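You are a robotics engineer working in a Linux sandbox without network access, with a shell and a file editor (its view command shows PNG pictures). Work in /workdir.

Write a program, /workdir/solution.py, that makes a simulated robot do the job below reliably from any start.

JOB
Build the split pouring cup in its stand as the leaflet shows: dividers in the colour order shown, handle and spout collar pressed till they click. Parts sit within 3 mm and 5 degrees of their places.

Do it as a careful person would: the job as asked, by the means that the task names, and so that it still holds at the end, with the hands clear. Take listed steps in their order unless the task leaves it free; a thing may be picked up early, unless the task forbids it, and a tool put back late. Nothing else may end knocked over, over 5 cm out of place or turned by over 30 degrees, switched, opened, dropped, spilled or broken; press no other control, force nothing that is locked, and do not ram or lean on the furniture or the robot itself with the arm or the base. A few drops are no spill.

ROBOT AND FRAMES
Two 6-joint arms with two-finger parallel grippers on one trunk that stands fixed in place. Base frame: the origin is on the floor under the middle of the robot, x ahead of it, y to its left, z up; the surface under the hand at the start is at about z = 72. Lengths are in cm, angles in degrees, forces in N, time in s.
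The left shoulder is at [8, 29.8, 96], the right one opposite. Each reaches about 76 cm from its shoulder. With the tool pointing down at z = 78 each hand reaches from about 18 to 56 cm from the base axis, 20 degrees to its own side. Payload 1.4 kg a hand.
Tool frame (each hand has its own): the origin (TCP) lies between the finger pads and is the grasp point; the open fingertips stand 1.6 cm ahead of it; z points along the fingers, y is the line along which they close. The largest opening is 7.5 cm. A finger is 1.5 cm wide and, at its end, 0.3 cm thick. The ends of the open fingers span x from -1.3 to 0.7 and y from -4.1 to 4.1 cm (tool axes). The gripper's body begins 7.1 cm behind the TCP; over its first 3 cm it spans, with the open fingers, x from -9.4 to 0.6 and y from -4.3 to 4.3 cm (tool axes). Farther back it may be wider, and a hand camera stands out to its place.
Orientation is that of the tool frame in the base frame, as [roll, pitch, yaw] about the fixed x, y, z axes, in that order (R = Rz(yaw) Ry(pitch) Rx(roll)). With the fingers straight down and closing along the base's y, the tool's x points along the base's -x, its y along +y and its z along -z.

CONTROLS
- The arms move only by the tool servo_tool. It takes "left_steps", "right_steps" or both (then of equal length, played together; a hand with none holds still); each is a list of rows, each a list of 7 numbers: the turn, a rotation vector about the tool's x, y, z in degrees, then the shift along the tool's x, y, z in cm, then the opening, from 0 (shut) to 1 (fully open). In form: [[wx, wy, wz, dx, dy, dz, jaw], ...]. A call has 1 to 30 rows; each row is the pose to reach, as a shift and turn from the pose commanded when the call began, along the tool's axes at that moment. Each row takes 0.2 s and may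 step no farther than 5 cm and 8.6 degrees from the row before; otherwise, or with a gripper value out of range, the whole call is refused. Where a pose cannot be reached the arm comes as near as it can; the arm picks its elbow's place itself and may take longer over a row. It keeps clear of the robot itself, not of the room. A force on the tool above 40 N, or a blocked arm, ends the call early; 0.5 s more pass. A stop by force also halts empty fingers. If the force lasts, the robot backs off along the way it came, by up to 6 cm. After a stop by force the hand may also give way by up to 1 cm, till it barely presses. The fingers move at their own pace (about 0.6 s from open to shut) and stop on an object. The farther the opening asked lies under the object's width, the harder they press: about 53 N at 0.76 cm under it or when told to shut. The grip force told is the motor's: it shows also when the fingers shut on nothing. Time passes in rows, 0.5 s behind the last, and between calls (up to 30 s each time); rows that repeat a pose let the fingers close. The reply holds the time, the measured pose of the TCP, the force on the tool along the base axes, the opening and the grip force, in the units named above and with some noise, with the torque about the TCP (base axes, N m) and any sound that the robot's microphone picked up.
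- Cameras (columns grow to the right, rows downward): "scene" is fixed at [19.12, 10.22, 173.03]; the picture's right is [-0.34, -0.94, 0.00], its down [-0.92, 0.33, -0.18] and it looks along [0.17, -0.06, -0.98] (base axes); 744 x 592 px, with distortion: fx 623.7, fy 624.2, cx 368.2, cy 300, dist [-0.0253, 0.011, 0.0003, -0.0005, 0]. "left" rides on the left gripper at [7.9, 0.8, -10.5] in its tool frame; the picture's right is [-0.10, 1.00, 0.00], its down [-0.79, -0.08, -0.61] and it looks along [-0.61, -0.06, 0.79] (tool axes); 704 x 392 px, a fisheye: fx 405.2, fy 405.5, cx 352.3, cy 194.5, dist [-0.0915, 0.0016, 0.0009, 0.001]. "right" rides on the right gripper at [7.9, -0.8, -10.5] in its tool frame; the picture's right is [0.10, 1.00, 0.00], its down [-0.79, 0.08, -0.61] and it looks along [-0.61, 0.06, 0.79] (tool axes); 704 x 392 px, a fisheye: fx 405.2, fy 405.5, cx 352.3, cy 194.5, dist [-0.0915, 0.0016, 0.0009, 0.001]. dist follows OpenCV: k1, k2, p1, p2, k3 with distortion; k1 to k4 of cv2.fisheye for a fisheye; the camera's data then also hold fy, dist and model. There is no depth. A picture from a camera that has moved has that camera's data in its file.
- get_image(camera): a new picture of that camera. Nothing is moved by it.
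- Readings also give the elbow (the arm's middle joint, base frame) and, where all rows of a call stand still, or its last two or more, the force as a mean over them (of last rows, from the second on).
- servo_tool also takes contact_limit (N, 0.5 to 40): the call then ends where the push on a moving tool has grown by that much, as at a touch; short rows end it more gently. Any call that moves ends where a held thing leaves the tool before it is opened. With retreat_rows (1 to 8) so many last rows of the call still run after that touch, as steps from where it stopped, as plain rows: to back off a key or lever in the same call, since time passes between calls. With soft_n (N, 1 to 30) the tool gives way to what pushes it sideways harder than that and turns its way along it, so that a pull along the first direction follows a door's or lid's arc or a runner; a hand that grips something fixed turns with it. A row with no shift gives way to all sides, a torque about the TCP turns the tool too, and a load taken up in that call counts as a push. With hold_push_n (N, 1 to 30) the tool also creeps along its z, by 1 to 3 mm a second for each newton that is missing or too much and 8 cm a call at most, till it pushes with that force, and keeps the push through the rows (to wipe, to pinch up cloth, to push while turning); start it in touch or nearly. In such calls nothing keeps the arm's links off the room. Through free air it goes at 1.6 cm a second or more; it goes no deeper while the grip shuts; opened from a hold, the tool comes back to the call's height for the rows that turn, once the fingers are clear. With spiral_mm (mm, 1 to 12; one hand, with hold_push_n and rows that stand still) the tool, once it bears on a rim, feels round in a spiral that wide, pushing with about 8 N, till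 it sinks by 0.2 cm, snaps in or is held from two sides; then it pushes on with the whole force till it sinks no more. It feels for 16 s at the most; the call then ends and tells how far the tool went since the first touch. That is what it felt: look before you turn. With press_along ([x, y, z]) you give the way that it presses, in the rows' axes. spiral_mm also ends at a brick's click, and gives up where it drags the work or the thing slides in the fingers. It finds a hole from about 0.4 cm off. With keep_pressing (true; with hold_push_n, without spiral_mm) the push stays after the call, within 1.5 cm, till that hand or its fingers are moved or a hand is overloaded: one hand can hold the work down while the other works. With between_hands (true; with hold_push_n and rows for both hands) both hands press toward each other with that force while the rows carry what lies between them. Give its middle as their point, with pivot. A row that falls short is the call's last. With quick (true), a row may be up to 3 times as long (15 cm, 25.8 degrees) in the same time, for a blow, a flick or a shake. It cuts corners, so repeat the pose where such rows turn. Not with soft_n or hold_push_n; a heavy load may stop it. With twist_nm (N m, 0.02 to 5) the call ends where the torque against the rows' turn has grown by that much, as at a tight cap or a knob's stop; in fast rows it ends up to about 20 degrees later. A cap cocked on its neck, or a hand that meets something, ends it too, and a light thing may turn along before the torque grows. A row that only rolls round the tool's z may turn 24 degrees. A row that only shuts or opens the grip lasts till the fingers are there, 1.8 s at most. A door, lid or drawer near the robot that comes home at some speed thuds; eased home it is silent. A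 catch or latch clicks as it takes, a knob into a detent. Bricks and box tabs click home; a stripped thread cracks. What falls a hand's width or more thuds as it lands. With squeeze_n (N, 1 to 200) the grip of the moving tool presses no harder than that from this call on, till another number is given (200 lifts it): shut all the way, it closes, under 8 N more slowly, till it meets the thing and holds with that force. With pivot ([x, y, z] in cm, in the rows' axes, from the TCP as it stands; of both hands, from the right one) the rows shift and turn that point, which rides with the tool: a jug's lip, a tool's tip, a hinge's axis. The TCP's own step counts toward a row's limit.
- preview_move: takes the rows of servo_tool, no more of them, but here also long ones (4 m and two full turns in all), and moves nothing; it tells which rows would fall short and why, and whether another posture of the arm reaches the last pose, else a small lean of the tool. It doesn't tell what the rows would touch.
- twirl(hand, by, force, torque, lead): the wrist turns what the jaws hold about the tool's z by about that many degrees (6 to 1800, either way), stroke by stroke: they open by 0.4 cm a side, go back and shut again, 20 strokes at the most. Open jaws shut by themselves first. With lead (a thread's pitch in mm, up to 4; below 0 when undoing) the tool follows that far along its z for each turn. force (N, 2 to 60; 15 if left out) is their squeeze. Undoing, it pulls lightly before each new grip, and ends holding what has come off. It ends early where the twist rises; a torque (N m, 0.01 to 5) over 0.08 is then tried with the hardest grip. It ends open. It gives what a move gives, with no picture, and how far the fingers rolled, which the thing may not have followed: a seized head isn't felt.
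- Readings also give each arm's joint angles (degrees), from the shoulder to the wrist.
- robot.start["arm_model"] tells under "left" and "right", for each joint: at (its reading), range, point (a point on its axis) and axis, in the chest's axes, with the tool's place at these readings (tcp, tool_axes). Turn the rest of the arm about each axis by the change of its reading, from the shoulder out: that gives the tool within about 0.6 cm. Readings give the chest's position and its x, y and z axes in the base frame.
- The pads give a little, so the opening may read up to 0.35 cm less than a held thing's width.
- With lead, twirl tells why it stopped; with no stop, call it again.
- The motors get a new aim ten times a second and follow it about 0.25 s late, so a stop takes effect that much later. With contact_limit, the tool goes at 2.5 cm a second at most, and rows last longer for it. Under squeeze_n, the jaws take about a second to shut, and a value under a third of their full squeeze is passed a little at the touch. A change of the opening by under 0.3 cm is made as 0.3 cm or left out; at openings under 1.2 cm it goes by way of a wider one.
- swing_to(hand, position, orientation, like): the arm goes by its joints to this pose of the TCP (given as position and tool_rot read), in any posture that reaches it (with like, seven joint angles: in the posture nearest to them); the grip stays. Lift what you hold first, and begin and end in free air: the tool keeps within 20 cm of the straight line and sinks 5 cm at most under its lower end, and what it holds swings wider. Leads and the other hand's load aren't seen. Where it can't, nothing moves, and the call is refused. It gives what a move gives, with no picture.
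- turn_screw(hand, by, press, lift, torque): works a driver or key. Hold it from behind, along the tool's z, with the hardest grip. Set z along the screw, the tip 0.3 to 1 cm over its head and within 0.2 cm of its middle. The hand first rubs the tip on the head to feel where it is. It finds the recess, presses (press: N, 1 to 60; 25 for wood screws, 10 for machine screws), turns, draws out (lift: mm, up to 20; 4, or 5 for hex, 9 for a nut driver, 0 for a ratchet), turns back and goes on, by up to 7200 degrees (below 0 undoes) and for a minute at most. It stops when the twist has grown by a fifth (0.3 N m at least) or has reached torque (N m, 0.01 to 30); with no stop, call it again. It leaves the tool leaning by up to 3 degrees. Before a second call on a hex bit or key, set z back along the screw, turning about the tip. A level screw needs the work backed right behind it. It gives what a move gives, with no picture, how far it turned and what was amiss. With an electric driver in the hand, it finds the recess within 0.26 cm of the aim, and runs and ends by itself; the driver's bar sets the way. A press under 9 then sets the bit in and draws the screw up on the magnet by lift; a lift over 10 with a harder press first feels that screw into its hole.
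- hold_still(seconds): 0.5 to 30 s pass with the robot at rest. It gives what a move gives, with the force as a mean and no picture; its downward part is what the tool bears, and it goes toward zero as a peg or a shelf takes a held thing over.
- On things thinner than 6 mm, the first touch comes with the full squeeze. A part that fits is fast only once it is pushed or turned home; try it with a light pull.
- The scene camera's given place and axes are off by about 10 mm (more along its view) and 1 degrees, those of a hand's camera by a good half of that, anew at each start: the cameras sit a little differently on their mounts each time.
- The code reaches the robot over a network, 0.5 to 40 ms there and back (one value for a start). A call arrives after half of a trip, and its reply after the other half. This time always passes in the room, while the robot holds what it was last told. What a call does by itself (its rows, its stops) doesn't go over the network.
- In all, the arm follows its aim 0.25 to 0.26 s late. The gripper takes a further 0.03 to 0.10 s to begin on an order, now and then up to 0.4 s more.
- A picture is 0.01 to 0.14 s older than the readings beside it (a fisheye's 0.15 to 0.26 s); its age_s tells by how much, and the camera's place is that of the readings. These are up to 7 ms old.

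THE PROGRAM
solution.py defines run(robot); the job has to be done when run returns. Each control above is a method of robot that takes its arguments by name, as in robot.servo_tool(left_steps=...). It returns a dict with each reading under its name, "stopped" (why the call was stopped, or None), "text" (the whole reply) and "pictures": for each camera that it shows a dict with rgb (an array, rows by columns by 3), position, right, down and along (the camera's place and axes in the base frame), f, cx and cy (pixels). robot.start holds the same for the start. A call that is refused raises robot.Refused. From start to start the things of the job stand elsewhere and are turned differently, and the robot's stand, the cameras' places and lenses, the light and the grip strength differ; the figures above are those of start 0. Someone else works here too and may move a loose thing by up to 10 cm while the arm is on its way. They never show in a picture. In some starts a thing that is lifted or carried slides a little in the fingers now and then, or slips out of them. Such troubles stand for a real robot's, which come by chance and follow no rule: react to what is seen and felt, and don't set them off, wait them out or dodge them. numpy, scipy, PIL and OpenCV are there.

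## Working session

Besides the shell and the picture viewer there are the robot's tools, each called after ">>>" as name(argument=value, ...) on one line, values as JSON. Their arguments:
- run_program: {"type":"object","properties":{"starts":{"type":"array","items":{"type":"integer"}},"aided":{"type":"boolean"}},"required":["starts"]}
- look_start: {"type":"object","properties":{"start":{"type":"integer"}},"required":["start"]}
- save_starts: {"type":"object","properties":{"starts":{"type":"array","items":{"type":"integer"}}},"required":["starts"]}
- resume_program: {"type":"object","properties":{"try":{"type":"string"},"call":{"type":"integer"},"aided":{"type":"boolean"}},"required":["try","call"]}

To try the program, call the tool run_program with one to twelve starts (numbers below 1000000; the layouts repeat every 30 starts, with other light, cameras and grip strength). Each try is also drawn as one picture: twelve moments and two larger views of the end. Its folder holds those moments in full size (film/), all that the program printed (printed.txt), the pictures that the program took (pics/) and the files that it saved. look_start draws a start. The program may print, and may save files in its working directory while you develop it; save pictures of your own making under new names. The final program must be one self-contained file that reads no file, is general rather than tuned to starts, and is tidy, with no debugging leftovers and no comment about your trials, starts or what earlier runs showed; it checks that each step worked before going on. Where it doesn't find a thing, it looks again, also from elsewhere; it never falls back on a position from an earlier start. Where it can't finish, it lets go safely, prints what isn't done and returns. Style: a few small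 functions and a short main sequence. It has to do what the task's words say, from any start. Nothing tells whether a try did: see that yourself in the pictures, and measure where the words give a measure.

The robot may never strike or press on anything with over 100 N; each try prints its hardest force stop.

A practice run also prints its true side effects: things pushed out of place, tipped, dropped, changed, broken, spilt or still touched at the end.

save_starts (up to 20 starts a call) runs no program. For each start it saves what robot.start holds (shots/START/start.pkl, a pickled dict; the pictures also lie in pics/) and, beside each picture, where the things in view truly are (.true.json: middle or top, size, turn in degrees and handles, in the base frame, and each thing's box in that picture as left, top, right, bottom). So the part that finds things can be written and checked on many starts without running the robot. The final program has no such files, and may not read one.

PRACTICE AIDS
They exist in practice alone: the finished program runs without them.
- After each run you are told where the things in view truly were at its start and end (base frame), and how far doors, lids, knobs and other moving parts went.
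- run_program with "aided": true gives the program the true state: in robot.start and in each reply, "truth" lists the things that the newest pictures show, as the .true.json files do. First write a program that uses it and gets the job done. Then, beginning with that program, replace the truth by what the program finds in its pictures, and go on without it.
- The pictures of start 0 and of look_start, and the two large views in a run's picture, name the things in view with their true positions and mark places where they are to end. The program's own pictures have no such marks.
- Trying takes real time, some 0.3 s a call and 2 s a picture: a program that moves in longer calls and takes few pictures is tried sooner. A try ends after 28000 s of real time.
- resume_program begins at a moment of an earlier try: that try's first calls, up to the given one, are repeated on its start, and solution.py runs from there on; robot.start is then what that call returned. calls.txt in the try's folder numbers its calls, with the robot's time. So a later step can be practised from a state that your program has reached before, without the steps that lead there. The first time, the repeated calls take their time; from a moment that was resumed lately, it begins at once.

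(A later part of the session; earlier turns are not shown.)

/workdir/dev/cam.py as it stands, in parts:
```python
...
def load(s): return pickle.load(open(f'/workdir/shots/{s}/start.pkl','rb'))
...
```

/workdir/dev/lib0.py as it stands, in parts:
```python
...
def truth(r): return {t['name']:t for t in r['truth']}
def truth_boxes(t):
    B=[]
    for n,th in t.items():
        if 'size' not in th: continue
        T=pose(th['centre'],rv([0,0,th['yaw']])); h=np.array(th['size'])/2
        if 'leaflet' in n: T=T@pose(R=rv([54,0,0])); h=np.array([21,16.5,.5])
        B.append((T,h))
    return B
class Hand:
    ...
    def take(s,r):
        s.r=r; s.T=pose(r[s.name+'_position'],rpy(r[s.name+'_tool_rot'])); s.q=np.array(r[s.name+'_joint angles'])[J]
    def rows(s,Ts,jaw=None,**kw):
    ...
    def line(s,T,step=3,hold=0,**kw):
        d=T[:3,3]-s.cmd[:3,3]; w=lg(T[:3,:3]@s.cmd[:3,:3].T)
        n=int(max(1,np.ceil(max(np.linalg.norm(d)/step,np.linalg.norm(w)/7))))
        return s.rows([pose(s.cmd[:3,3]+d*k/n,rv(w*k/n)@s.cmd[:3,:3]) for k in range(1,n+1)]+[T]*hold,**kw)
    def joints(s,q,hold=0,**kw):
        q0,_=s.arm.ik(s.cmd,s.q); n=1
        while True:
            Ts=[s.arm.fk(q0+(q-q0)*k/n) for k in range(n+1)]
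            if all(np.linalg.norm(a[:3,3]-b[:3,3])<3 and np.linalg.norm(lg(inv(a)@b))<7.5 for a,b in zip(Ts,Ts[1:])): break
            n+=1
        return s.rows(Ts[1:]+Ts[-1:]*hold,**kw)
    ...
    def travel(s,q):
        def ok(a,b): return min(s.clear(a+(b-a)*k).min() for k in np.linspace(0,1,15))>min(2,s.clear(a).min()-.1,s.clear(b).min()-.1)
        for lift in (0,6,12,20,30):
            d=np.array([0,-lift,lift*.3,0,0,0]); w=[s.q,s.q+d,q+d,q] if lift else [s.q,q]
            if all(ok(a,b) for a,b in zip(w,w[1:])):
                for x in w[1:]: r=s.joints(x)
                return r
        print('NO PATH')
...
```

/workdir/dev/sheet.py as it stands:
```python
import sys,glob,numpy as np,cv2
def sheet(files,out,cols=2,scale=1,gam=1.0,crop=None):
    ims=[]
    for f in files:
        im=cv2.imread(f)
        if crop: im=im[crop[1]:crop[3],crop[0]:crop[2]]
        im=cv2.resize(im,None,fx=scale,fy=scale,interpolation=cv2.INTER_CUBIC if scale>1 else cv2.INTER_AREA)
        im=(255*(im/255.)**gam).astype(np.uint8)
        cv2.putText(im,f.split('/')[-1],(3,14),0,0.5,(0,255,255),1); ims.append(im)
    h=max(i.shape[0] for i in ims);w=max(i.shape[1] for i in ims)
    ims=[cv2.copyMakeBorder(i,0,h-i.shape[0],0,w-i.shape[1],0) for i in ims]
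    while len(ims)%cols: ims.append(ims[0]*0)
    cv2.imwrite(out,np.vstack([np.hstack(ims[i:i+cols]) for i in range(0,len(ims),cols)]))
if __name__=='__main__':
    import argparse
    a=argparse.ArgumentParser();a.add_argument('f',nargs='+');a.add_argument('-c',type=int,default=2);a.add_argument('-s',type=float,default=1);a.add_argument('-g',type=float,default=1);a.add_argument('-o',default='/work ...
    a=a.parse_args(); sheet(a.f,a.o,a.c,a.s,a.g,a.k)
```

>>> run_program(starts=[26], aided=true)

```text
start 26: the program ran to its end; ended at 179 s after 151 calls; force stops 0; side effects: none; picture: runs/006_start26/film.png
truly, at the start (base frame, cm): split cup body middle [62.0, 10.5, 76.2], turned -80.0 degrees; blue divider middle [38.2, 12.1, 77.5], turned -144.0 degrees; yellow divider middle [32.4, 7.9, 77.5], turned -144.0 degrees; purple divider middle [29.5, 5.7, 77.5], turned -144.0 degrees; teal divider middle [41.1, 14.3, 77.5], turned -144.0 degrees; red divider middle [35.3, 10.0, 77.5], turned -144.0 degrees; cup handle middle [25.8, 2.9, 78.1], turned -144.0 degrees; spout collar middle [55.0, 25.3, 73.4], turned 33.0 degrees; divider holder middle [33.2, 8.5, 76.1], turned -144.0 degrees; cup stand middle [49.1, -1.0, 74.1], turned -135.0 degrees; split cup leaflet middle [59.3, -18.1, 85.3], turned -134.0 degrees; yellow painting t-shirt middle [18.7, -33.5, 72.2], its own corners (two of the hem, then the upper outer ends) [[23.3, -61.6, 72.2], [46.8, -38.1, 72.2], [28.4, -7.5, 72.3], [-7.3, -43.2, 72.3]], the middle of its top edge [4.3, -19.2, 72.2], 100% lying open
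truly, at the end (base frame, cm): split cup body middle [62.0, 10.5, 76.2], turned -80.0 degrees; blue divider middle [38.2, 12.1, 77.5], turned -144.0 degrees; yellow divider middle [32.4, 7.9, 77.5], turned -144.0 degrees; purple divider middle [29.5, 5.7, 77.5], turned -144.0 degrees; teal divider middle [41.1, 14.3, 77.5], turned -144.0 degrees; red divider middle [35.3, 10.0, 77.5], turned -144.0 degrees; cup handle middle [25.8, 2.9, 78.1], turned -144.0 degrees; spout collar middle [55.0, 25.3, 73.4], turned 33.0 degrees; cup stand middle [49.1, -1.0, 74.1], turned -135.0 degrees; divider holder middle [33.2, 8.5, 76.1], turned -144.0 degrees; split cup leaflet middle [59.3, -18.1, 85.3], turned -134.0 degrees; yellow painting t-shirt middle [18.7, -33.5, 72.2], its own corners (two of the hem, then the upper outer ends) [[23.3, -61.6, 72.2], [46.8, -38.1, 72.2], [28.4, -7.5, 72.3], [-7.3, -43.2, 72.3]], the middle of its top edge [4.3, -19.2, 72.2], 100% lying open
.73  61.25  54.2   67.55 104.21 102.07] [-0.33 -0.75  0.7  -0.65 -0.71 -0.67] [ 0.05  0.02  0.33 -0.79 -0.34 -0.33] [-5.1, 0.8, 0.3] 27.8
body [  31.61   71.05   32.     67.09  115.17 -110.35] [-0.11 -1.45  1.   -0.69 -0.47  0.15] [ 0.12 -0.13  0.81 -0.97 -0.71  0.12] [1.0, -0.5, 0.4] 38.2
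body [  7.08  70.95  32.    67.47  65.33 112.03] [ 0.22 -1.45  1.4  -0.77  0.47 -0.03] [ 0.02 -0.1   0.6   0.35 -0.85 -0.2 ] [-3.6, 0.4, 0.6] 49.3
body [20.34 67.09 32.   59.06 92.34 -4.51] [-0.04 -1.79  1.9  -0.66 -0.24  0.21] [-0.12 -0.05  0.75 -0.54 -0.42  0.18] [-2.8, 0.7, 0.6] 56.3
body [ 18.28  66.08  32.    65.71  79.73 -81.44] [ 0.22  0.32 -0.7   0.39  0.37  0.44] [-0.04 -0.15 -0.    0.29  0.08  0.35] [-3.8, 0.5, -0.4] 60.0
body [ 22.93  67.52  32.    69.36 107.86 114.  ] [-0.13 -0.42  0.2  -0.16 -0.26 -0.3 ] [ 0.03 -0.    0.25 -0.31 -0.2  -0.22] [-3.0, 2.7, -0.3] 66.7
stand [37.4  66.12 41.44 64.26 93.12 -9.74] [-0.1  -0.32 -0.14  0.24  0.28  0.24] [ 0.12  0.06  0.33  0.04 -0.29  0.35] [-4.3, 3.6, -0.5] 74.0
stand [ 23.78  59.52  60.27  56.58  69.31 107.19] [ 0.12  0.98 -0.47  0.22  0.29 -0.49] [-0.15  0.04 -0.69  0.58  0.33 -0.57] [3.7, -1.4, -1.5] 79.2
stand [ 34.67  70.91  32.    75.91  80.7  -98.83] [-0.07 -1.71  1.8  -0.81 -0.2   0.03] [ 0.05  0.    0.71 -0.6  -0.49  0.13] [-4.3, 3.3, 0.2] 88.4
stand [36.83 70.99 32.   75.52 99.55 87.09] [-0.23 -0.19 -0.1   0.08 -0.45 -0.49] [ 0.05  0.05  0.17 -0.44  0.26 -0.28] [-3.8, 2.6, 0.3] 94.9
hold [ 19.11  25.38 106.46  46.14  69.62  13.25] [ 0.39 -0.78  0.64  0.26  0.48  0.35] [-0.36  0.    0.15  0.52  0.03 -0.03] [-3.0, 0.4, -0.6] 100.0
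teal [  13.22   45.99   74.45   76.     65.76 -114.  ] [ 0.18 -0.59  0.15  0.    0.44  0.3 ] [-0.02  0.03  0.31  0.42 -0.38  0.  ] [-2.8, 0.8, 0.8] 106.4
teal [  9.36  35.63  93.86  57.28  57.81 -95.78] [ 0.24  0.97 -0.56  0.12  0.69 -0.42] [ 0.08 -0.01 -0.46  0.73  0.23 -0.62] [2.2, -0.3, -1.1] 108.5
han [ 67.76  33.85  98.73  52.42 113.53  11.87] [ 0.14 -1.15  1.17  0.08 -0.33  0.03] [-0.37  0.38  0.25 -0.01  0.37 -0.1 ] [-1.3, 3.5, -0.2] 114.0
han [ 69.07  42.22  84.53  76.   119.23 114.  ] [-0.07 -0.82  0.77 -0.3  -0.43 -0.2 ] [-0.16  0.16  0.18 -0.35  0.43  0.19] [-1.2, 1.8, -0.3] 119.8
han [ 40.27  33.98  93.94  67.8   77.19 113.19] [ 0.13 -0.78  1.06 -0.1   0.51 -0.09] [-0.34  0.35  0.02  0.51 -0.18 -0.37] [-2.6, 1.6, 0.2] 124.5
han [ 34.62  32.44 101.57  56.56  70.07  70.26] [ 0.18  0.66 -0.27  0.24  0.43  0.24] [-0.09  0.1  -0.34  0.85  0.44 -0.01] [2.0, -1.4, -0.3] 127.1
```

```bash
cd /workdir && python3 dev/sheet.py $(ls runs/006_start26/pics/*_left.png | sed -n 2,10p) -c 3 -g 0.85 -o v/a.png && python3 dev/sheet.py $(ls runs/006_start26/pics/*_left.png | sed -n 11,21p) -c 3 -g 0.7 -o v/b.png; python3 - <<'E'
import pickle,numpy as np
np.set_printoptions(precision=2,suppress=True,linewidth=170)
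d=pickle.load(open('/workdir/runs/006_start26/fric.pkl','rb'))
q0=d[0][0]
for qq,qm,qr,t,f in d[::2]: print('%.2f'%(qq-q0)[0],qm-q0,qm-qq,f,t)
E
```

```text
0.00 [ 0.08 -1.27  1.62 -0.35 -0.43  0.18] [ 0.08 -1.27  1.62 -0.35 -0.43  0.18] [-3.4, 1.7, -0.5] 132.6
0.30 [ 0.21 -0.58  1.   -0.02 -0.33  0.21] [-0.09 -0.88  0.7  -0.32 -0.63 -0.09] [-0.6, 0.4, 0.1] 134.0
0.60 [ 0.4  -0.34  1.25  0.08  0.07  0.48] [-0.2  -0.94  0.65 -0.52 -0.53 -0.12] [-2.8, 3.1, -0.7] 135.5
0.90 [ 0.54 -0.23  1.28  0.25  0.34  0.42] [-0.36 -1.13  0.38 -0.65 -0.56 -0.48] [1.6, 0.0, 0.8] 137.0
1.20 [0.94 0.36 1.26 0.89 0.56 0.8 ] [-0.26 -0.84  0.06 -0.31 -0.64 -0.4 ] [-2.1, 1.7, 1.2] 138.5
1.50 [1.37 0.61 1.62 1.19 1.2  1.32] [-0.13 -0.89  0.12 -0.31 -0.3  -0.18] [-1.3, 1.5, 0.3] 139.9
1.80 [1.55 0.85 2.12 1.35 1.37 1.3 ] [-0.25 -0.95  0.32 -0.45 -0.43 -0.5 ] [-0.1, 0.2, 0.0] 141.4
2.10 [1.88 1.12 2.5  1.72 1.78 1.83] [-0.22 -0.98  0.4  -0.38 -0.32 -0.27] [1.7, 0.0, 0.6] 143.1
1.80 [1.7  1.38 1.86 1.91 1.67 1.75] [-0.1  -0.42  0.06  0.11 -0.13 -0.05] [2.3, -0.6, 0.7] 144.6
1.50 [1.6  1.53 1.58 1.83 1.57 1.74] [0.1  0.03 0.08 0.33 0.07 0.24] [0.8, -0.8, 0.6] 146.0
1.20 [1.5  1.5  1.65 1.08 1.49 1.36] [ 0.3   0.3   0.45 -0.12  0.29  0.16] [-4.2, 2.2, -1.1] 147.6
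0.90 [1.14 1.47 1.36 0.99 1.25 1.19] [0.24 0.57 0.46 0.09 0.35 0.29] [3.6, -3.1, 0.1] 149.2
0.60 [0.75 1.41 0.94 0.76 0.91 1.01] [0.15 0.81 0.34 0.16 0.31 0.41] [1.9, -0.5, -0.3] 150.7
0.30 [ 0.46  0.63  1.   -0.22  0.61  0.63] [ 0.16  0.33  0.7  -0.52  0.31  0.33] [6.1, -3.5, 2.1] 152.2
0.00 [ 0.28  0.51  0.72 -0.53  0.4   0.27] [ 0.28  0.51  0.72 -0.53  0.4   0.27] [4.1, -2.6, 0.3] 153.6
-0.30 [-0.17  0.52 -0.02 -0.2  -0.19 -0.25] [0.13 0.82 0.28 0.1  0.11 0.05] [1.7, -1.1, -1.4] 155.1
-0.60 [-0.52  0.56 -0.33 -0.23 -0.47 -0.2 ] [0.08 1.16 0.27 0.37 0.13 0.4 ] [-0.3, 0.7, -0.3] 156.6
-0.90 [-0.75  0.24 -0.71 -0.73 -0.6  -0.51] [0.15 1.14 0.19 0.17 0.3  0.39] [1.1, -0.9, -1.0] 158.1
-1.20 [-1.08 -0.07 -0.92 -1.1  -1.   -0.99] [0.12 1.13 0.28 0.1  0.2  0.21] [-0.5, 0.4, -1.6] 159.5
-1.50 [-1.16 -0.28 -1.76 -1.35 -1.14 -1.25] [ 0.34  1.22 -0.26  0.15  0.36  0.25] [1.2, -0.2, -0.4] 161.2
-1.80 [-1.52 -0.97 -1.62 -1.89 -1.48 -1.29] [ 0.28  0.83  0.18 -0.09  0.32  0.51] [-1.7, 0.5, -0.5] 162.8
-2.10 [-1.65 -0.89 -2.18 -1.8  -1.58 -1.68] [ 0.45  1.21 -0.08  0.3   0.52  0.42] [-1.3, -0.1, -3.5] 164.3
-1.80 [-1.65 -1.1  -1.99 -1.87 -1.63 -1.58] [ 0.15  0.7  -0.19 -0.07  0.17  0.22] [2.5, -1.2, 0.0] 165.7
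-1.50 [-1.61 -1.21 -1.25 -1.91 -1.64 -1.64] [-0.11  0.29  0.25 -0.41 -0.14 -0.14] [-0.5, 0.3, -1.3] 167.2
-1.20 [-1.37 -1.2  -1.02 -1.56 -1.43 -1.43] [-0.17  0.    0.18 -0.36 -0.23 -0.23] [5.4, -3.2, 1.4] 168.8
-0.90 [-1.07 -1.08 -1.03 -1.38 -1.18 -1.34] [-0.17 -0.18 -0.13 -0.48 -0.28 -0.44] [2.2, -0.7, 0.2] 170.3
-0.60 [-0.82 -1.15 -0.58 -1.16 -0.99 -0.94] [-0.22 -0.55  0.02 -0.56 -0.39 -0.34] [0.6, -0.5, 0.5] 171.7
-0.30 [-0.34 -1.21 -0.25 -0.74 -0.6  -0.49] [-0.04 -0.91  0.05 -0.44 -0.3  -0.19] [2.9, -2.1, 3.0] 173.2
0.00 [-0.07 -0.72 -0.06 -0.23 -0.36 -0.15] [-0.07 -0.72 -0.06 -0.23 -0.36 -0.15] [-1.7, 0.9, 0.7] 174.7
0.00 [-0.05 -0.75  0.01 -0.26 -0.39 -0.23] [-0.05 -0.75  0.01 -0.26 -0.39 -0.23] [-1.2, 0.8, 0.6] 177.0
0.00 [-0.04 -0.74  0.   -0.27 -0.38 -0.22] [-0.04 -0.74  0.   -0.27 -0.38 -0.22] [-1.5, 1.2, 0.6] 179.2
```

View /workdir/v/a.png

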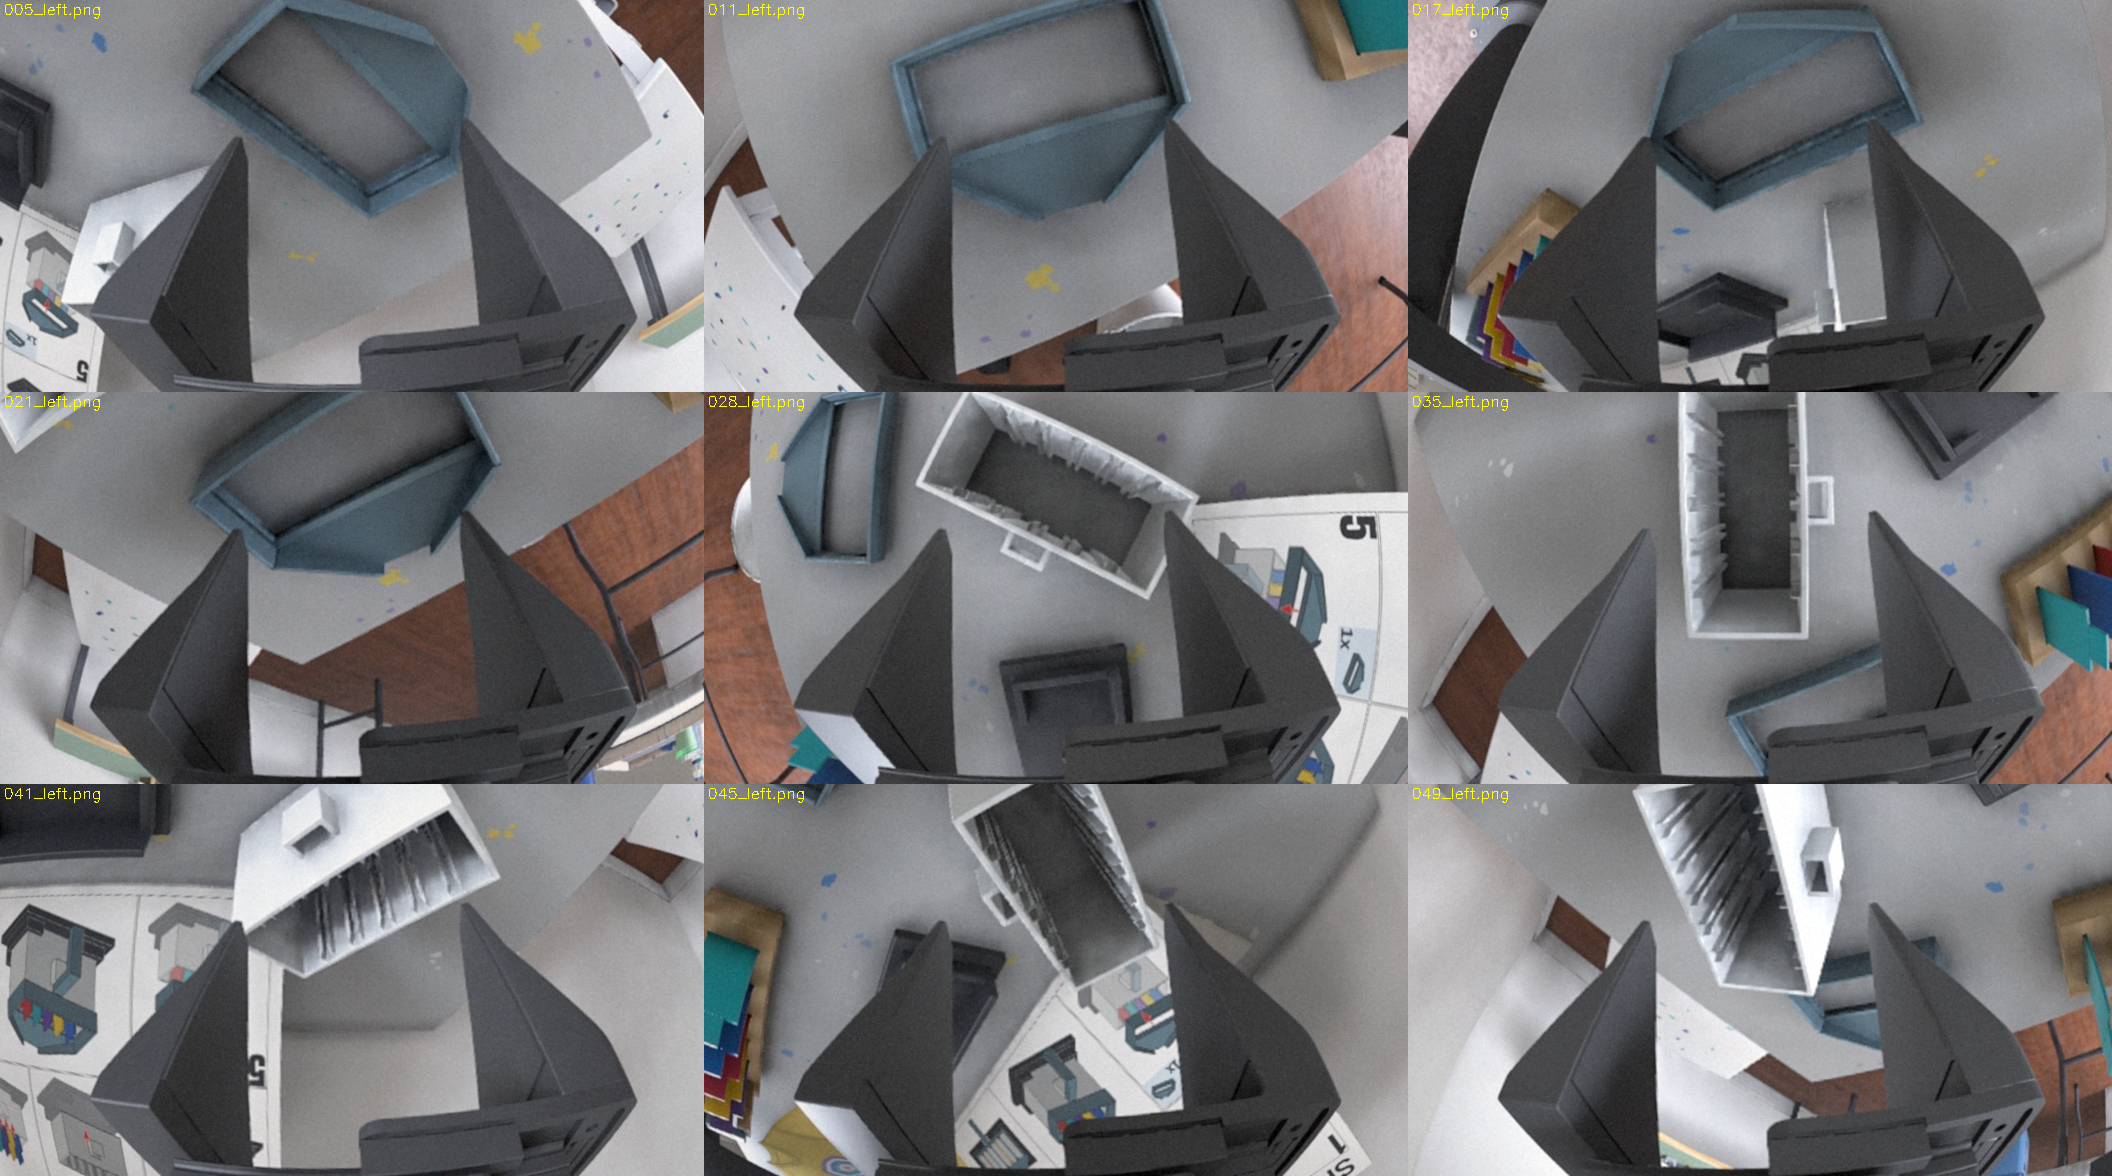

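View /workdir/v/b.png

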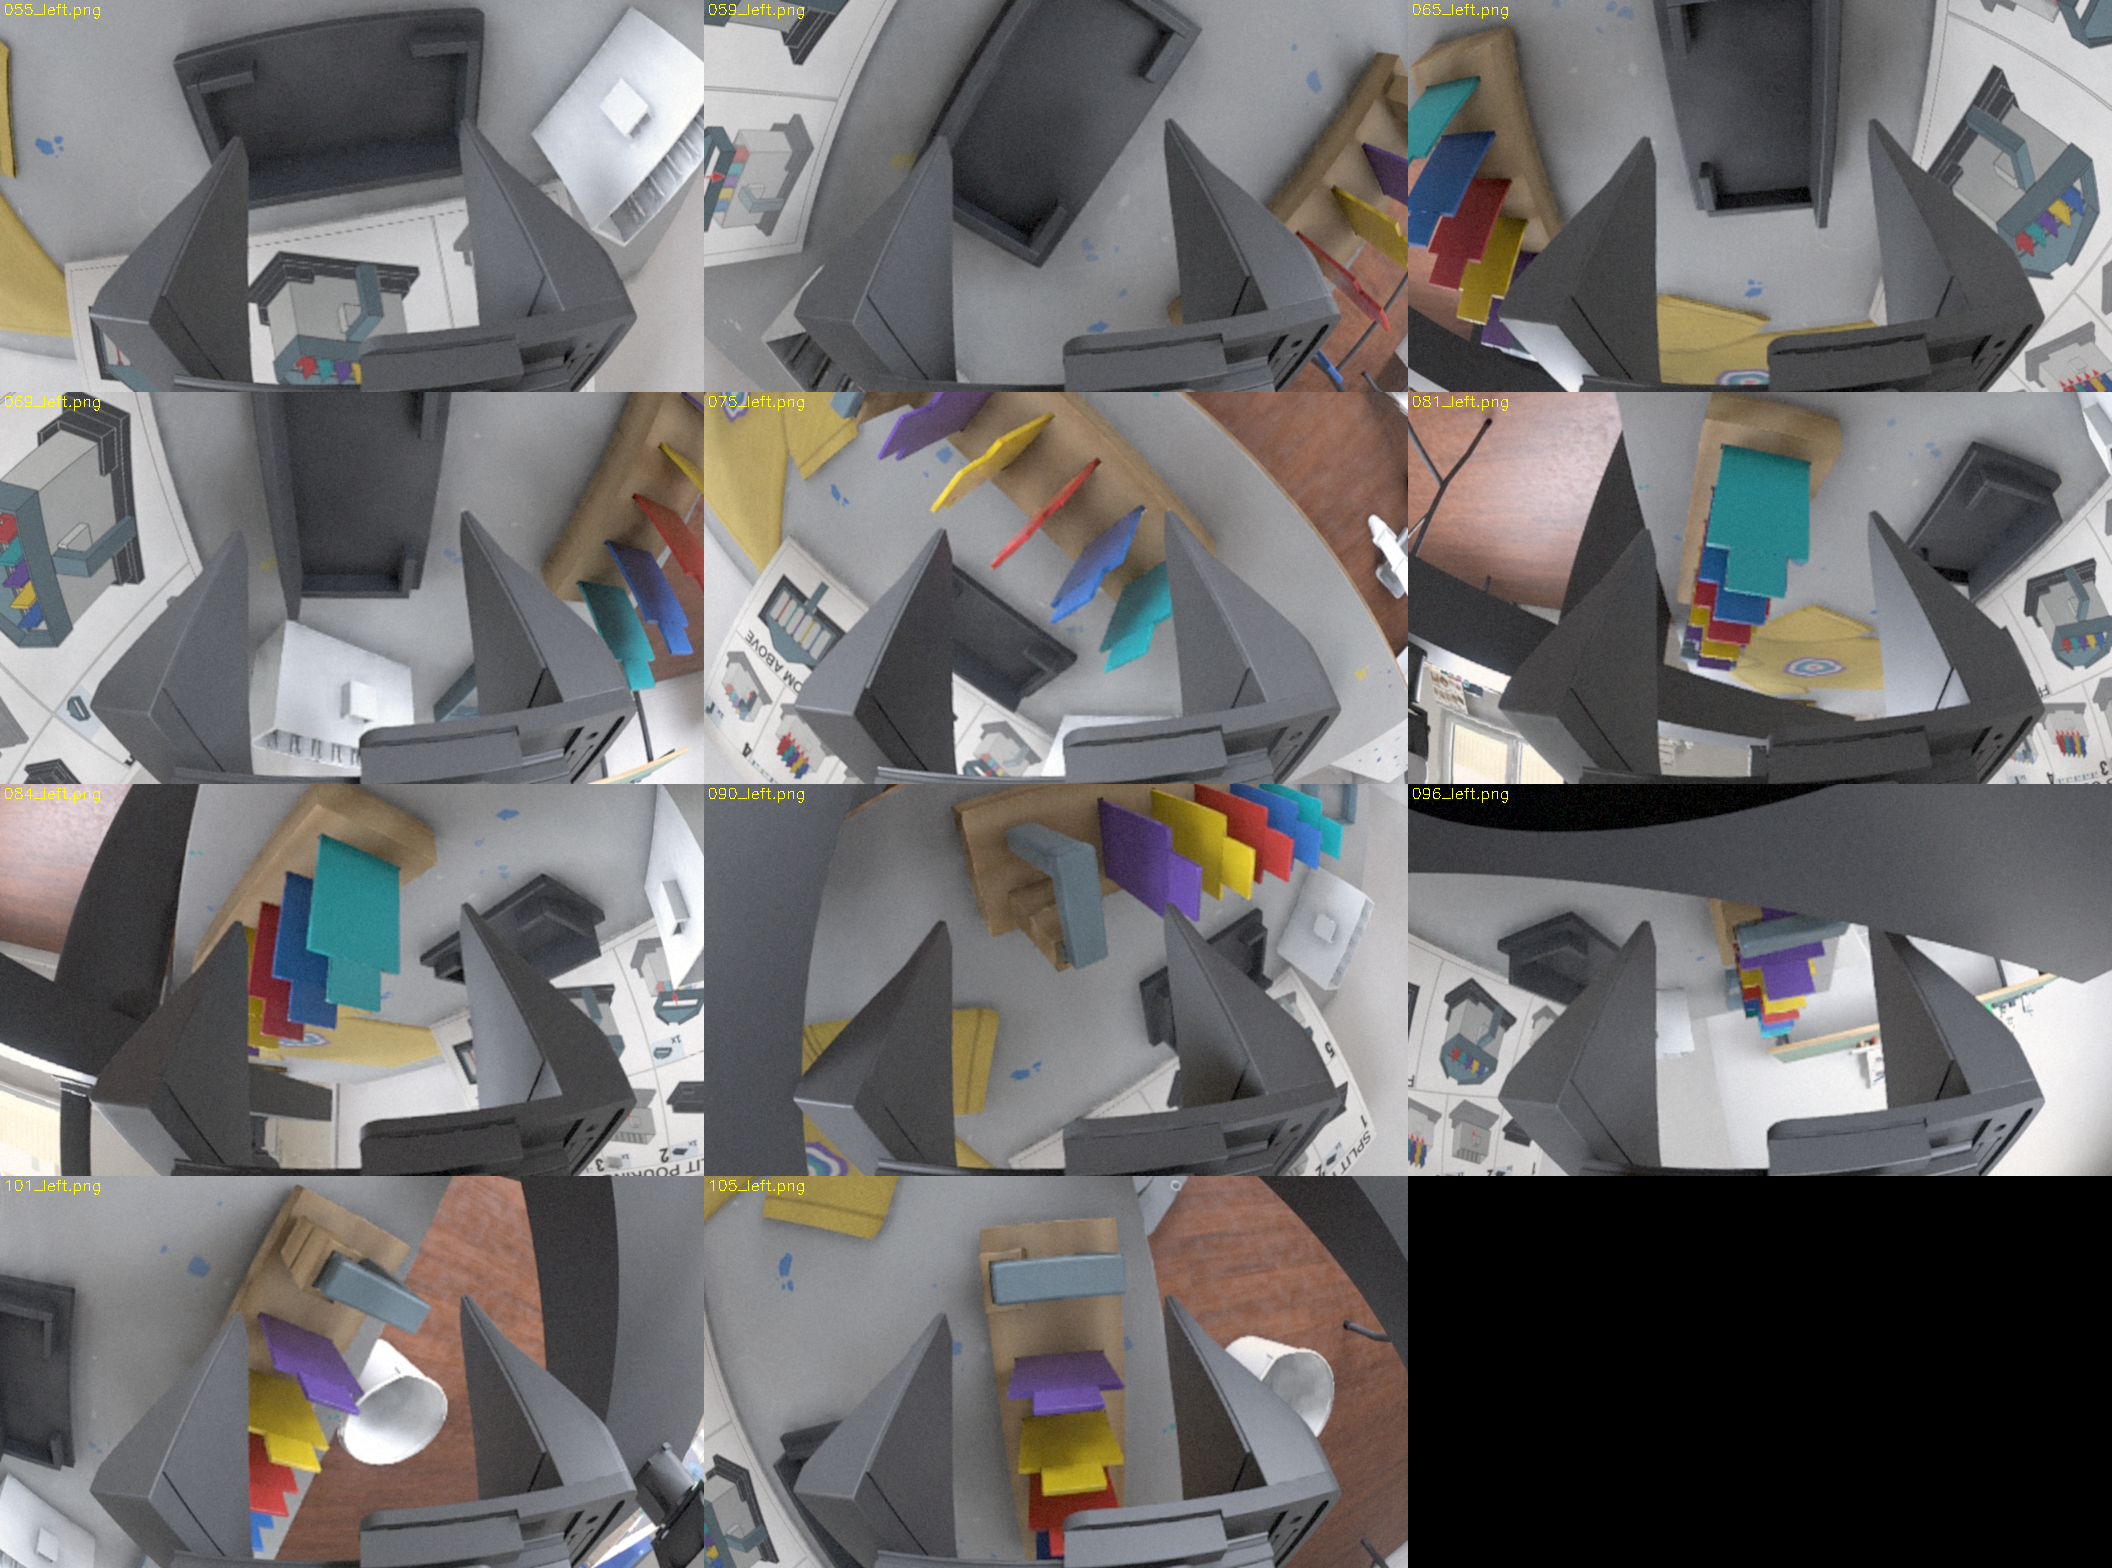

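```bash
cd /workdir && cat > solution.py <<'E'
import sys; sys.path.insert(0,'/workdir/dev')
from lib0 import *
def run(robot):
    t=truth(robot.start)
    L=Hand(robot,'left'); R=Hand(robot,'right'); L.boxes=R.boxes=truth_boxes(t)
    r=R.joints(np.array([-5,10,95,70,90,0.]))
    q=np.array([35,50,55,55,90,0.]); L.travel(q); T0=L.arm.fk(q); data=[]
    def rec(tag,r): data.append((tag,L.cmd.copy(),L.T.copy(),L.q.copy(),r['t'],r['left_contact_force']))
    for k in range(3): rec('still',L.rows([L.cmd]))
    for k in range(3): r=robot.hold_still(seconds=1); L.take(r); rec('hold',r)
    for ax,d in (('rad',rv([0,0,-35])[:,0]),('lat',rv([0,0,-35])[:,1]),('z',np.array([0,0,1.]))):
        for k in list(range(1,11))+list(range(9,-11,-1))+list(range(-9,1)):
            T=T0.copy(); T[:3,3]+=d*0.08*k; rec(ax,L.rows([T]))
    for k in range(8):
        T=T0.copy(); T[2,3]+=2; rec('up',L.line(T,step=1)); rec('down',L.line(T0,step=.2 if k>3 else 1))
    pickle.dump((T0,data),open('fric.pkl','wb'))
E
cat > dev/t3.py <<'E'
import sys; sys.path.insert(0,'dev')
from lib0 import *
T0,d=pickle.load(open(sys.argv[1],'rb')); B=rv([0,0,-35]); a=Arm(load(26),'left'); q0,_=a.ik(T0,d[0][3])
for tag,c,T,q,t,f in d:
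    qm,_=a.ik(T,q); qc,_=a.ik(c,q)
    if tag!='up': print(tag,B.T@(c[:3,3]-T0[:3,3]),B.T@(T[:3,3]-T0[:3,3]),B.T@lg(T@inv(T0)),qm-qc)
E
```

```text
(no output)
```

>>> run_program(starts=[26], aided=true)

```text
start 26: the program ran to its end; ended at 123 s after 144 calls; force stops 0; side effects: none; picture: runs/007_start26/film.png
truly, at the start (base frame, cm): split cup body middle [62.0, 10.5, 76.2], turned -80.0 degrees; blue divider middle [38.2, 12.1, 77.5], turned -144.0 degrees; yellow divider middle [32.4, 7.9, 77.5], turned -144.0 degrees; purple divider middle [29.5, 5.7, 77.5], turned -144.0 degrees; teal divider middle [41.1, 14.3, 77.5], turned -144.0 degrees; red divider middle [35.3, 10.0, 77.5], turned -144.0 degrees; cup handle middle [25.8, 2.9, 78.1], turned -144.0 degrees; spout collar middle [55.0, 25.3, 73.4], turned 33.0 degrees; divider holder middle [33.2, 8.5, 76.1], turned -144.0 degrees; cup stand middle [49.1, -1.0, 74.1], turned -135.0 degrees; split cup leaflet middle [59.3, -18.1, 85.3], turned -134.0 degrees; yellow painting t-shirt middle [18.7, -33.5, 72.2], its own corners (two of the hem, then the upper outer ends) [[23.3, -61.6, 72.2], [46.8, -38.1, 72.2], [28.4, -7.5, 72.3], [-7.3, -43.2, 72.3]], the middle of its top edge [4.3, -19.2, 72.2], 100% lying open
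truly, at the end (base frame, cm): split cup body middle [62.0, 10.5, 76.2], turned -80.0 degrees; blue divider middle [38.2, 12.1, 77.5], turned -144.0 degrees; yellow divider middle [32.4, 7.9, 77.5], turned -144.0 degrees; purple divider middle [29.5, 5.7, 77.5], turned -144.0 degrees; teal divider middle [41.1, 14.3, 77.5], turned -144.0 degrees; red divider middle [35.3, 10.0, 77.5], turned -144.0 degrees; cup handle middle [25.8, 2.9, 78.1], turned -144.0 degrees; spout collar middle [55.0, 25.3, 73.4], turned 33.0 degrees; cup stand middle [49.1, -1.0, 74.1], turned -135.0 degrees; split cup leaflet middle [59.3, -18.1, 85.3], turned -134.0 degrees; divider holder middle [33.2, 8.5, 76.1], turned -144.0 degrees; yellow painting t-shirt middle [18.7, -33.5, 72.2], its own corners (two of the hem, then the upper outer ends) [[23.3, -61.6, 72.2], [46.8, -38.1, 72.2], [28.4, -7.5, 72.3], [-7.3, -43.2, 72.3]], the middle of its top edge [4.3, -19.2, 72.2], 100% lying open
```

```bash
cd /workdir && python3 dev/t3.py runs/007_start26/fric.pkl | awk 'NR<=36 || (NR>46 && NR<=70) || (NR>86 && NR<=110) || NR>126' | sed 's/  */ /g'
```

```text
still [0. 0. 0.] [-0.2 -0.17 0.4 ] [-0.56 0.09 0.3 ] [ 0.01 -0.56 0.09 0.56 -0.42 0.49]
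still [0. 0. 0.] [-0.2 -0.18 0.4 ] [-0.56 0.09 0.3 ] [ 0.02 -0.54 0.06 0.58 -0.42 0.5 ]
still [0. 0. 0.] [-0.2 -0.18 0.4 ] [-0.56 0.09 0.3 ] [ 0.02 -0.54 0.06 0.58 -0.42 0.5 ]
hold [0. 0. 0.] [-0.18 -0.18 0.4 ] [-0.56 0.09 0.3 ] [ 0.02 -0.49 -0.03 0.61 -0.42 0.5 ]
hold [0. 0. 0.] [-0.18 -0.19 0.41] [-0.56 0.09 0.3 ] [ 0.03 -0.48 -0.08 0.65 -0.41 0.51]
hold [0. 0. 0.] [-0.17 -0.18 0.41] [-0.56 0.09 0.3 ] [ 0.03 -0.45 -0.13 0.67 -0.42 0.5 ]
rad [ 0.08 -0. 0. ] [-0.03 -0.16 0.36] [-0.56 -0.01 0.3 ] [ 0. -0.41 -0.07 0.47 -0.42 0.48]
rad [ 0.16 -0. 0. ] [ 0.15 -0.14 0.39] [-0.47 -0.21 0.24] [ 0.01 -0.35 -0.22 0.36 -0.35 0.39]
rad [0.24 0. 0. ] [ 0.3 -0.16 0.32] [-0.47 -0.31 0.24] [ 0.03 -0.23 -0.25 0.17 -0.35 0.41]
rad [0.32 0. 0. ] [ 0.31 -0.17 0.34] [-0.47 -0.41 0.24] [ 0.04 -0.62 0.43 -0.22 -0.34 0.42]
rad [ 0.4 -0. 0. ] [ 0.4 -0.16 0.33] [-0.47 -0.41 0.24] [ 0.03 -0.58 0.38 -0.21 -0.35 0.41]
rad [ 0.48 -0. 0. ] [ 0.49 -0.11 0.38] [-0.47 -0.31 0.24] [-0.02 -0.41 -0.06 0.16 -0.37 0.36]
rad [ 0.56 -0. 0. ] [ 0.67 -0.1 0.34] [-0.47 -0.41 0.24] [-0.04 -0.22 -0.29 0.11 -0.37 0.35]
rad [0.64 0. 0. ] [ 0.67 -0.1 0.35] [-0.47 -0.51 0.23] [-0.04 -0.66 0.49 -0.34 -0.37 0.35]
rad [0.72 0. 0. ] [ 0.78 -0.12 0.31] [-0.47 -0.41 0.24] [-0.02 -0.4 0.1 -0.11 -0.36 0.37]
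rad [ 0.8 -0. 0. ] [ 0.86 -0.08 0.31] [-0.47 -0.51 0.23] [-0.06 -0.55 0.4 -0.35 -0.38 0.32]
rad [0.72 0. 0. ] [ 0.86 -0.08 0.32] [-0.47 -0.51 0.23] [-0.06 -0.26 -0.16 -0.09 -0.38 0.32]
rad [0.64 0. 0. ] [ 0.85 -0.1 0.33] [-0.47 -0.51 0.23] [-0.03 0.01 -0.68 0.16 -0.37 0.35]
rad [ 0.56 -0. 0. ] [0.82 0.01 0.28] [-0.47 -0.41 0.24] [-0.16 0.34 -1.18 0.43 -0.41 0.23]
rad [ 0.48 -0. 0. ] [ 0.68 -0.09 0.11] [-0.47 -0.11 0.24] [-0.05 0.56 -1.25 0.58 -0.38 0.33]
rad [ 0.4 -0. 0. ] [ 0.55 -0.07 -0.09] [-0.47 0.29 0.24] [-0.07 0.96 -1.58 0.91 -0.38 0.32]
rad [0.32 0. 0. ] [ 0.37 -0.11 -0.34] [-0.47 0.59 0.14] [-0.03 1.04 -1.21 0.76 -0.41 0.26]
rad [0.24 0. 0. ] [ 0.3 -0.11 -0.48] [-0.47 0.79 0.14] [-0.03 1.36 -1.5 0.93 -0.41 0.26]
rad [ 0.16 -0. 0. ] [ 0.08 -0.1 -0.71] [-0.47 1.09 0.14] [-0.04 1.34 -0.98 0.73 -0.41 0.25]
rad [ 0.08 -0. 0. ] [ 0.03 -0.13 -0.6 ] [-0.47 0.99 0.14] [-0.01 1.27 -1.08 0.8 -0.4 0.28]
rad [0. 0. 0.] [-0.06 -0.08 -0.62] [-0.47 0.99 0.14] [-0.07 1.25 -1. 0.74 -0.42 0.23]
rad [-0.08 0. 0. ] [-0.15 -0.15 -0.61] [-0.38 1.09 0.17] [ 0.05 1.32 -1.16 0.93 -0.28 0.33]
rad [-0.16 0. 0. ] [-0.18 -0.16 -0.59] [-0.38 0.99 0.17] [ 0.06 1.34 -1.22 0.87 -0.28 0.34]
rad [-0.24 -0. 0. ] [-0.35 -0.1 -0.63] [-0.47 0.99 0.14] [-0.04 1.07 -0.64 0.56 -0.41 0.25]
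rad [-0.32 -0. 0. ] [-0.44 -0.11 -0.56] [-0.47 0.99 0.14] [-0.04 1.01 -0.69 0.67 -0.41 0.26]
rad [-0.4 0. 0. ] [-0.57 -0.17 -0.56] [-0.38 0.99 0.17] [ 0.07 0.86 -0.42 0.55 -0.28 0.36]
rad [-0.48 0. 0. ] [-0.57 -0.13 -0.59] [-0.38 0.99 0.17] [ 0.03 1.11 -0.8 0.68 -0.29 0.32]
rad [-0.56 0. 0. ] [-0.71 -0.11 -0.53] [-0.38 0.99 0.17] [-0. 0.91 -0.57 0.65 -0.3 0.29]
rad [-0.64 -0. 0. ] [-0.78 -0.13 -0.59] [-0.38 1.09 0.17] [ 0.03 1.09 -0.76 0.76 -0.29 0.32]
rad [-0.72 -0. 0. ] [-0.87 -0.12 -0.62] [-0.38 1.09 0.17] [ 0.01 1.04 -0.59 0.65 -0.3 0.3 ]
rad [-0.8 0. 0. ] [-0.94 -0.16 -0.59] [-0.38 1.09 0.17] [ 0.06 1.07 -0.72 0.75 -0.28 0.35]
lat [0. 0.08 0. ] [ 0.07 -0.1 0.4 ] [-0.37 -0.41 0.17] [ 0.09 -0.36 -0.19 0.14 -0.26 0.37]
lat [-0. 0.16 0. ] [0.07 0.04 0.42] [-0.37 -0.51 0.27] [ 0.02 -0.5 0.05 -0.05 -0.25 0.4 ]
lat [-0. 0.24 0. ] [ 0.07 -0.02 0.42] [-0.37 -0.51 0.17] [ 0.17 -0.49 0.02 -0.04 -0.23 0.45]
lat [0. 0.32 0. ] [0.08 0.06 0.42] [-0.37 -0.41 0.07] [ 0.17 -0.33 -0.28 0.21 -0.27 0.35]
lat [-0. 0.4 0. ] [0.08 0.1 0.42] [-0.28 -0.5 0.1 ] [ 0.25 -0.45 -0.06 -0. -0.14 0.43]
lat [-0. 0.48 0. ] [0.08 0.1 0.42] [-0.28 -0.5 0.1 ] [ 0.34 -0.45 -0.05 -0. -0.11 0.51]
lat [0. 0.56 0. ] [0.09 0.24 0.41] [-0.28 -0.5 0.1 ] [ 0.27 -0.44 -0.04 -0.02 -0.13 0.45]
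lat [-0. 0.64 0. ] [0.07 0.39 0.42] [-0.19 -0.5 0.14] [ 0.23 -0.5 0.03 -0.04 -0.05 0.41]
lat [-0. 0.72 0. ] [0.08 0.39 0.42] [-0.19 -0.5 0.14] [ 0.32 -0.48 -0.01 -0.02 -0.02 0.49]
lat [0. 0.8 0. ] [0.08 0.56 0.4 ] [-0.19 -0.5 0.14] [ 0.22 -0.45 -0.01 -0.05 -0.06 0.4 ]
lat [-0. 0.72 0. ] [0.08 0.54 0.4 ] [-0.19 -0.5 0.04] [ 0.14 -0.45 -0. -0.05 -0.12 0.24]
lat [-0. 0.64 0. ] [0.09 0.51 0.39] [-0.19 -0.5 0.04] [ 0.08 -0.42 -0.04 -0.04 -0.14 0.18]
lat [0. 0.56 0. ] [0.08 0.47 0.37] [-0.19 -0.4 0.04] [ 0.04 -0.3 -0.22 0.12 -0.15 0.14]
lat [-0. 0.48 0. ] [0.09 0.46 0.38] [-0.19 -0.4 0.04] [-0.04 -0.28 -0.28 0.16 -0.18 0.06]
lat [-0. 0.4 0. ] [0.09 0.4 0.37] [-0.19 -0.5 -0.06] [-0.06 -0.43 0.03 -0.1 -0.22 -0.05]
lat [0. 0.32 0. ] [0.08 0.33 0.37] [-0.19 -0.5 -0.16] [-0.09 -0.45 0.05 -0.11 -0.26 -0.17]
lat [-0. 0.24 0. ] [0.1 0.3 0.37] [-0.19 -0.4 -0.16] [-0.13 -0.25 -0.31 0.16 -0.28 -0.21]
lat [-0. 0.16 0. ] [0.09 0.25 0.38] [-0.19 -0.5 -0.16] [-0.18 -0.42 -0.02 -0.07 -0.29 -0.25]
lat [0. 0.08 0. ] [0.08 0.23 0.37] [-0.19 -0.5 -0.16] [-0.24 -0.44 0.04 -0.1 -0.31 -0.31]
lat [0. 0. 0.] [0.09 0.11 0.39] [-0.19 -0.4 -0.16] [-0.19 -0.27 -0.32 0.19 -0.3 -0.27]
lat [-0. -0.08 0. ] [0.09 0.06 0.39] [-0.19 -0.4 -0.16] [-0.23 -0.28 -0.31 0.18 -0.31 -0.3 ]
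lat [ 0. -0.16 0. ] [ 0.09 -0.09 0.39] [-0.28 -0.4 -0.2 ] [-0.18 -0.3 -0.28 0.17 -0.39 -0.26]
lat [ 0. -0.24 0. ] [ 0.08 -0.15 0.38] [-0.28 -0.5 -0.2 ] [-0.2 -0.45 0.04 -0.09 -0.4 -0.28]
lat [-0. -0.32 0. ] [ 0.09 -0.36 0.39] [-0.28 -0.4 -0.2 ] [-0.06 -0.29 -0.29 0.18 -0.35 -0.14]
z [0. 0. 0.08] [ 0.05 -0.31 0.34] [-0.28 -0.3 0. ] [ 0.26 -0.25 -0.08 0.02 -0.17 0.34]
z [0. 0. 0.16] [ 0.02 -0.36 0.37] [-0.28 -0.2 -0.1 ] [ 0.31 -0.24 -0.01 0.04 -0.19 0.3 ]
z [0. 0. 0.24] [ 0.04 -0.33 0.46] [-0.28 -0.3 0. ] [ 0.28 -0.28 0.07 -0.09 -0.16 0.36]
z [0. 0. 0.32] [ 0.05 -0.32 0.46] [-0.28 -0.3 0. ] [ 0.27 -0.25 0.2 -0.25 -0.17 0.36]
z [0. 0. 0.4] [ 0.05 -0.31 0.58] [-0.28 -0.2 0. ] [ 0.26 -0.14 -0.12 0.05 -0.17 0.35]
z [0. 0. 0.48] [ 0.03 -0.31 0.65] [-0.28 -0.2 0. ] [ 0.26 -0.18 -0.02 -0. -0.17 0.35]
z [0. 0. 0.56] [ 0.02 -0.31 0.7 ] [-0.28 -0.2 0. ] [ 0.26 -0.23 0.13 -0.11 -0.17 0.34]
z [0. 0. 0.64] [-0.01 -0.3 0.81] [-0.28 -0.1 0.01] [ 0.25 -0.18 -0.04 0.11 -0.17 0.34]
z [0. 0. 0.72] [-0. -0.28 0.82] [-0.28 -0.2 0. ] [ 0.22 -0.3 0.36 -0.26 -0.19 0.31]
z [0. 0. 0.8] [-0.05 -0.28 0.86] [-0.28 -0.1 0.01] [ 0.23 -0.31 0.45 -0.24 -0.18 0.32]
z [0. 0. 0.72] [-0.05 -0.28 0.88] [-0.28 -0.1 0.01] [ 0.23 -0.31 0.22 -0.01 -0.18 0.32]
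z [0. 0. 0.64] [-0.06 -0.29 0.88] [-0.28 -0.1 0.01] [ 0.24 -0.33 0.08 0.15 -0.18 0.32]
z [0. 0. 0.56] [-0.06 -0.29 0.87] [-0.28 -0.1 0.01] [ 0.24 -0.33 -0.08 0.31 -0.18 0.32]
z [0. 0. 0.48] [-0.02 -0.29 0.87] [-0.28 -0.2 0. ] [ 0.23 -0.36 -0.2 0.35 -0.18 0.32]
z [0. 0. 0.4] [-0.03 -0.28 0.87] [-0.28 -0.1 0.01] [ 0.22 -0.24 -0.62 0.75 -0.18 0.31]
z [0. 0. 0.32] [ 0.01 -0.28 0.87] [-0.28 -0.2 0. ] [ 0.22 -0.26 -0.74 0.8 -0.18 0.31]
z [0. 0. 0.24] [ 0.09 -0.27 0.86] [-0.28 -0.3 0. ] [ 0.21 -0.13 -1.11 0.94 -0.19 0.3 ]
z [0. 0. 0.16] [ 0.04 -0.25 0.65] [-0.28 -0.3 0. ] [ 0.19 -0.32 -0.48 0.5 -0.2 0.28]
z [0. 0. 0.08] [ 0.02 -0.24 0.63] [-0.28 -0.2 0. ] [ 0.18 -0.23 -0.8 0.82 -0.2 0.27]
z [0. 0. 0.] [ 0.09 -0.23 0.61] [-0.28 -0.4 0. ] [ 0.17 -0.29 -0.79 0.67 -0.2 0.26]
z [ 0. 0. -0.08] [ 0.11 -0.23 0.56] [-0.28 -0.4 0. ] [ 0.17 -0.22 -0.98 0.79 -0.2 0.26]
z [ 0. 0. -0.16] [ 0.17 -0.26 0.49] [-0.28 -0.5 0. ] [ 0.21 -0.17 -1.07 0.74 -0.19 0.29]
z [ 0. 0. -0.24] [ 0.16 -0.27 0.49] [-0.28 -0.5 0. ] [ 0.21 -0.21 -1.19 0.9 -0.19 0.3 ]
z [ 0. 0. -0.32] [ 0.2 -0.28 0.45] [-0.28 -0.6 0. ] [ 0.22 -0.22 -1.25 0.86 -0.18 0.31]
down [0. 0. 0.] [ 0.1 -0.22 0.55] [-0.28 -0.3 0. ] [ 0.15 -0.12 -0.98 0.79 -0.21 0.24]
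down [0. 0. 0.] [-0. -0.28 0.38] [-0.28 -0.1 -0.09] [ 0.22 -0.18 -0.52 0.59 -0.22 0.21]
down [0. 0. 0.] [ 0.03 -0.31 0.4 ] [-0.28 -0.1 -0.09] [ 0.26 -0.06 -0.78 0.73 -0.21 0.25]
down [0. 0. 0.] [ 0.22 -0.24 0.69] [-0.28 -0.6 0. ] [ 0.18 -0.12 -1.25 0.76 -0.2 0.27]
down [0. 0. 0.] [-0.05 -0.18 0.31] [-0.28 -0. 0.01] [ 0.11 -0.17 -0.38 0.55 -0.22 0.21]
down [0. 0. 0.] [ 0.15 -0.18 0.68] [-0.28 -0.4 0. ] [ 0.11 -0.09 -1.3 0.99 -0.22 0.21]
down [0. 0. 0.] [ 0.08 -0.23 0.66] [-0.28 -0.2 0. ] [ 0.17 -0.06 -1.35 1.21 -0.2 0.26]
down [0. 0. 0.] [ 0.11 -0.15 0.57] [-0.28 -0.3 0. ] [ 0.07 -0.08 -1.1 0.87 -0.24 0.17]
```

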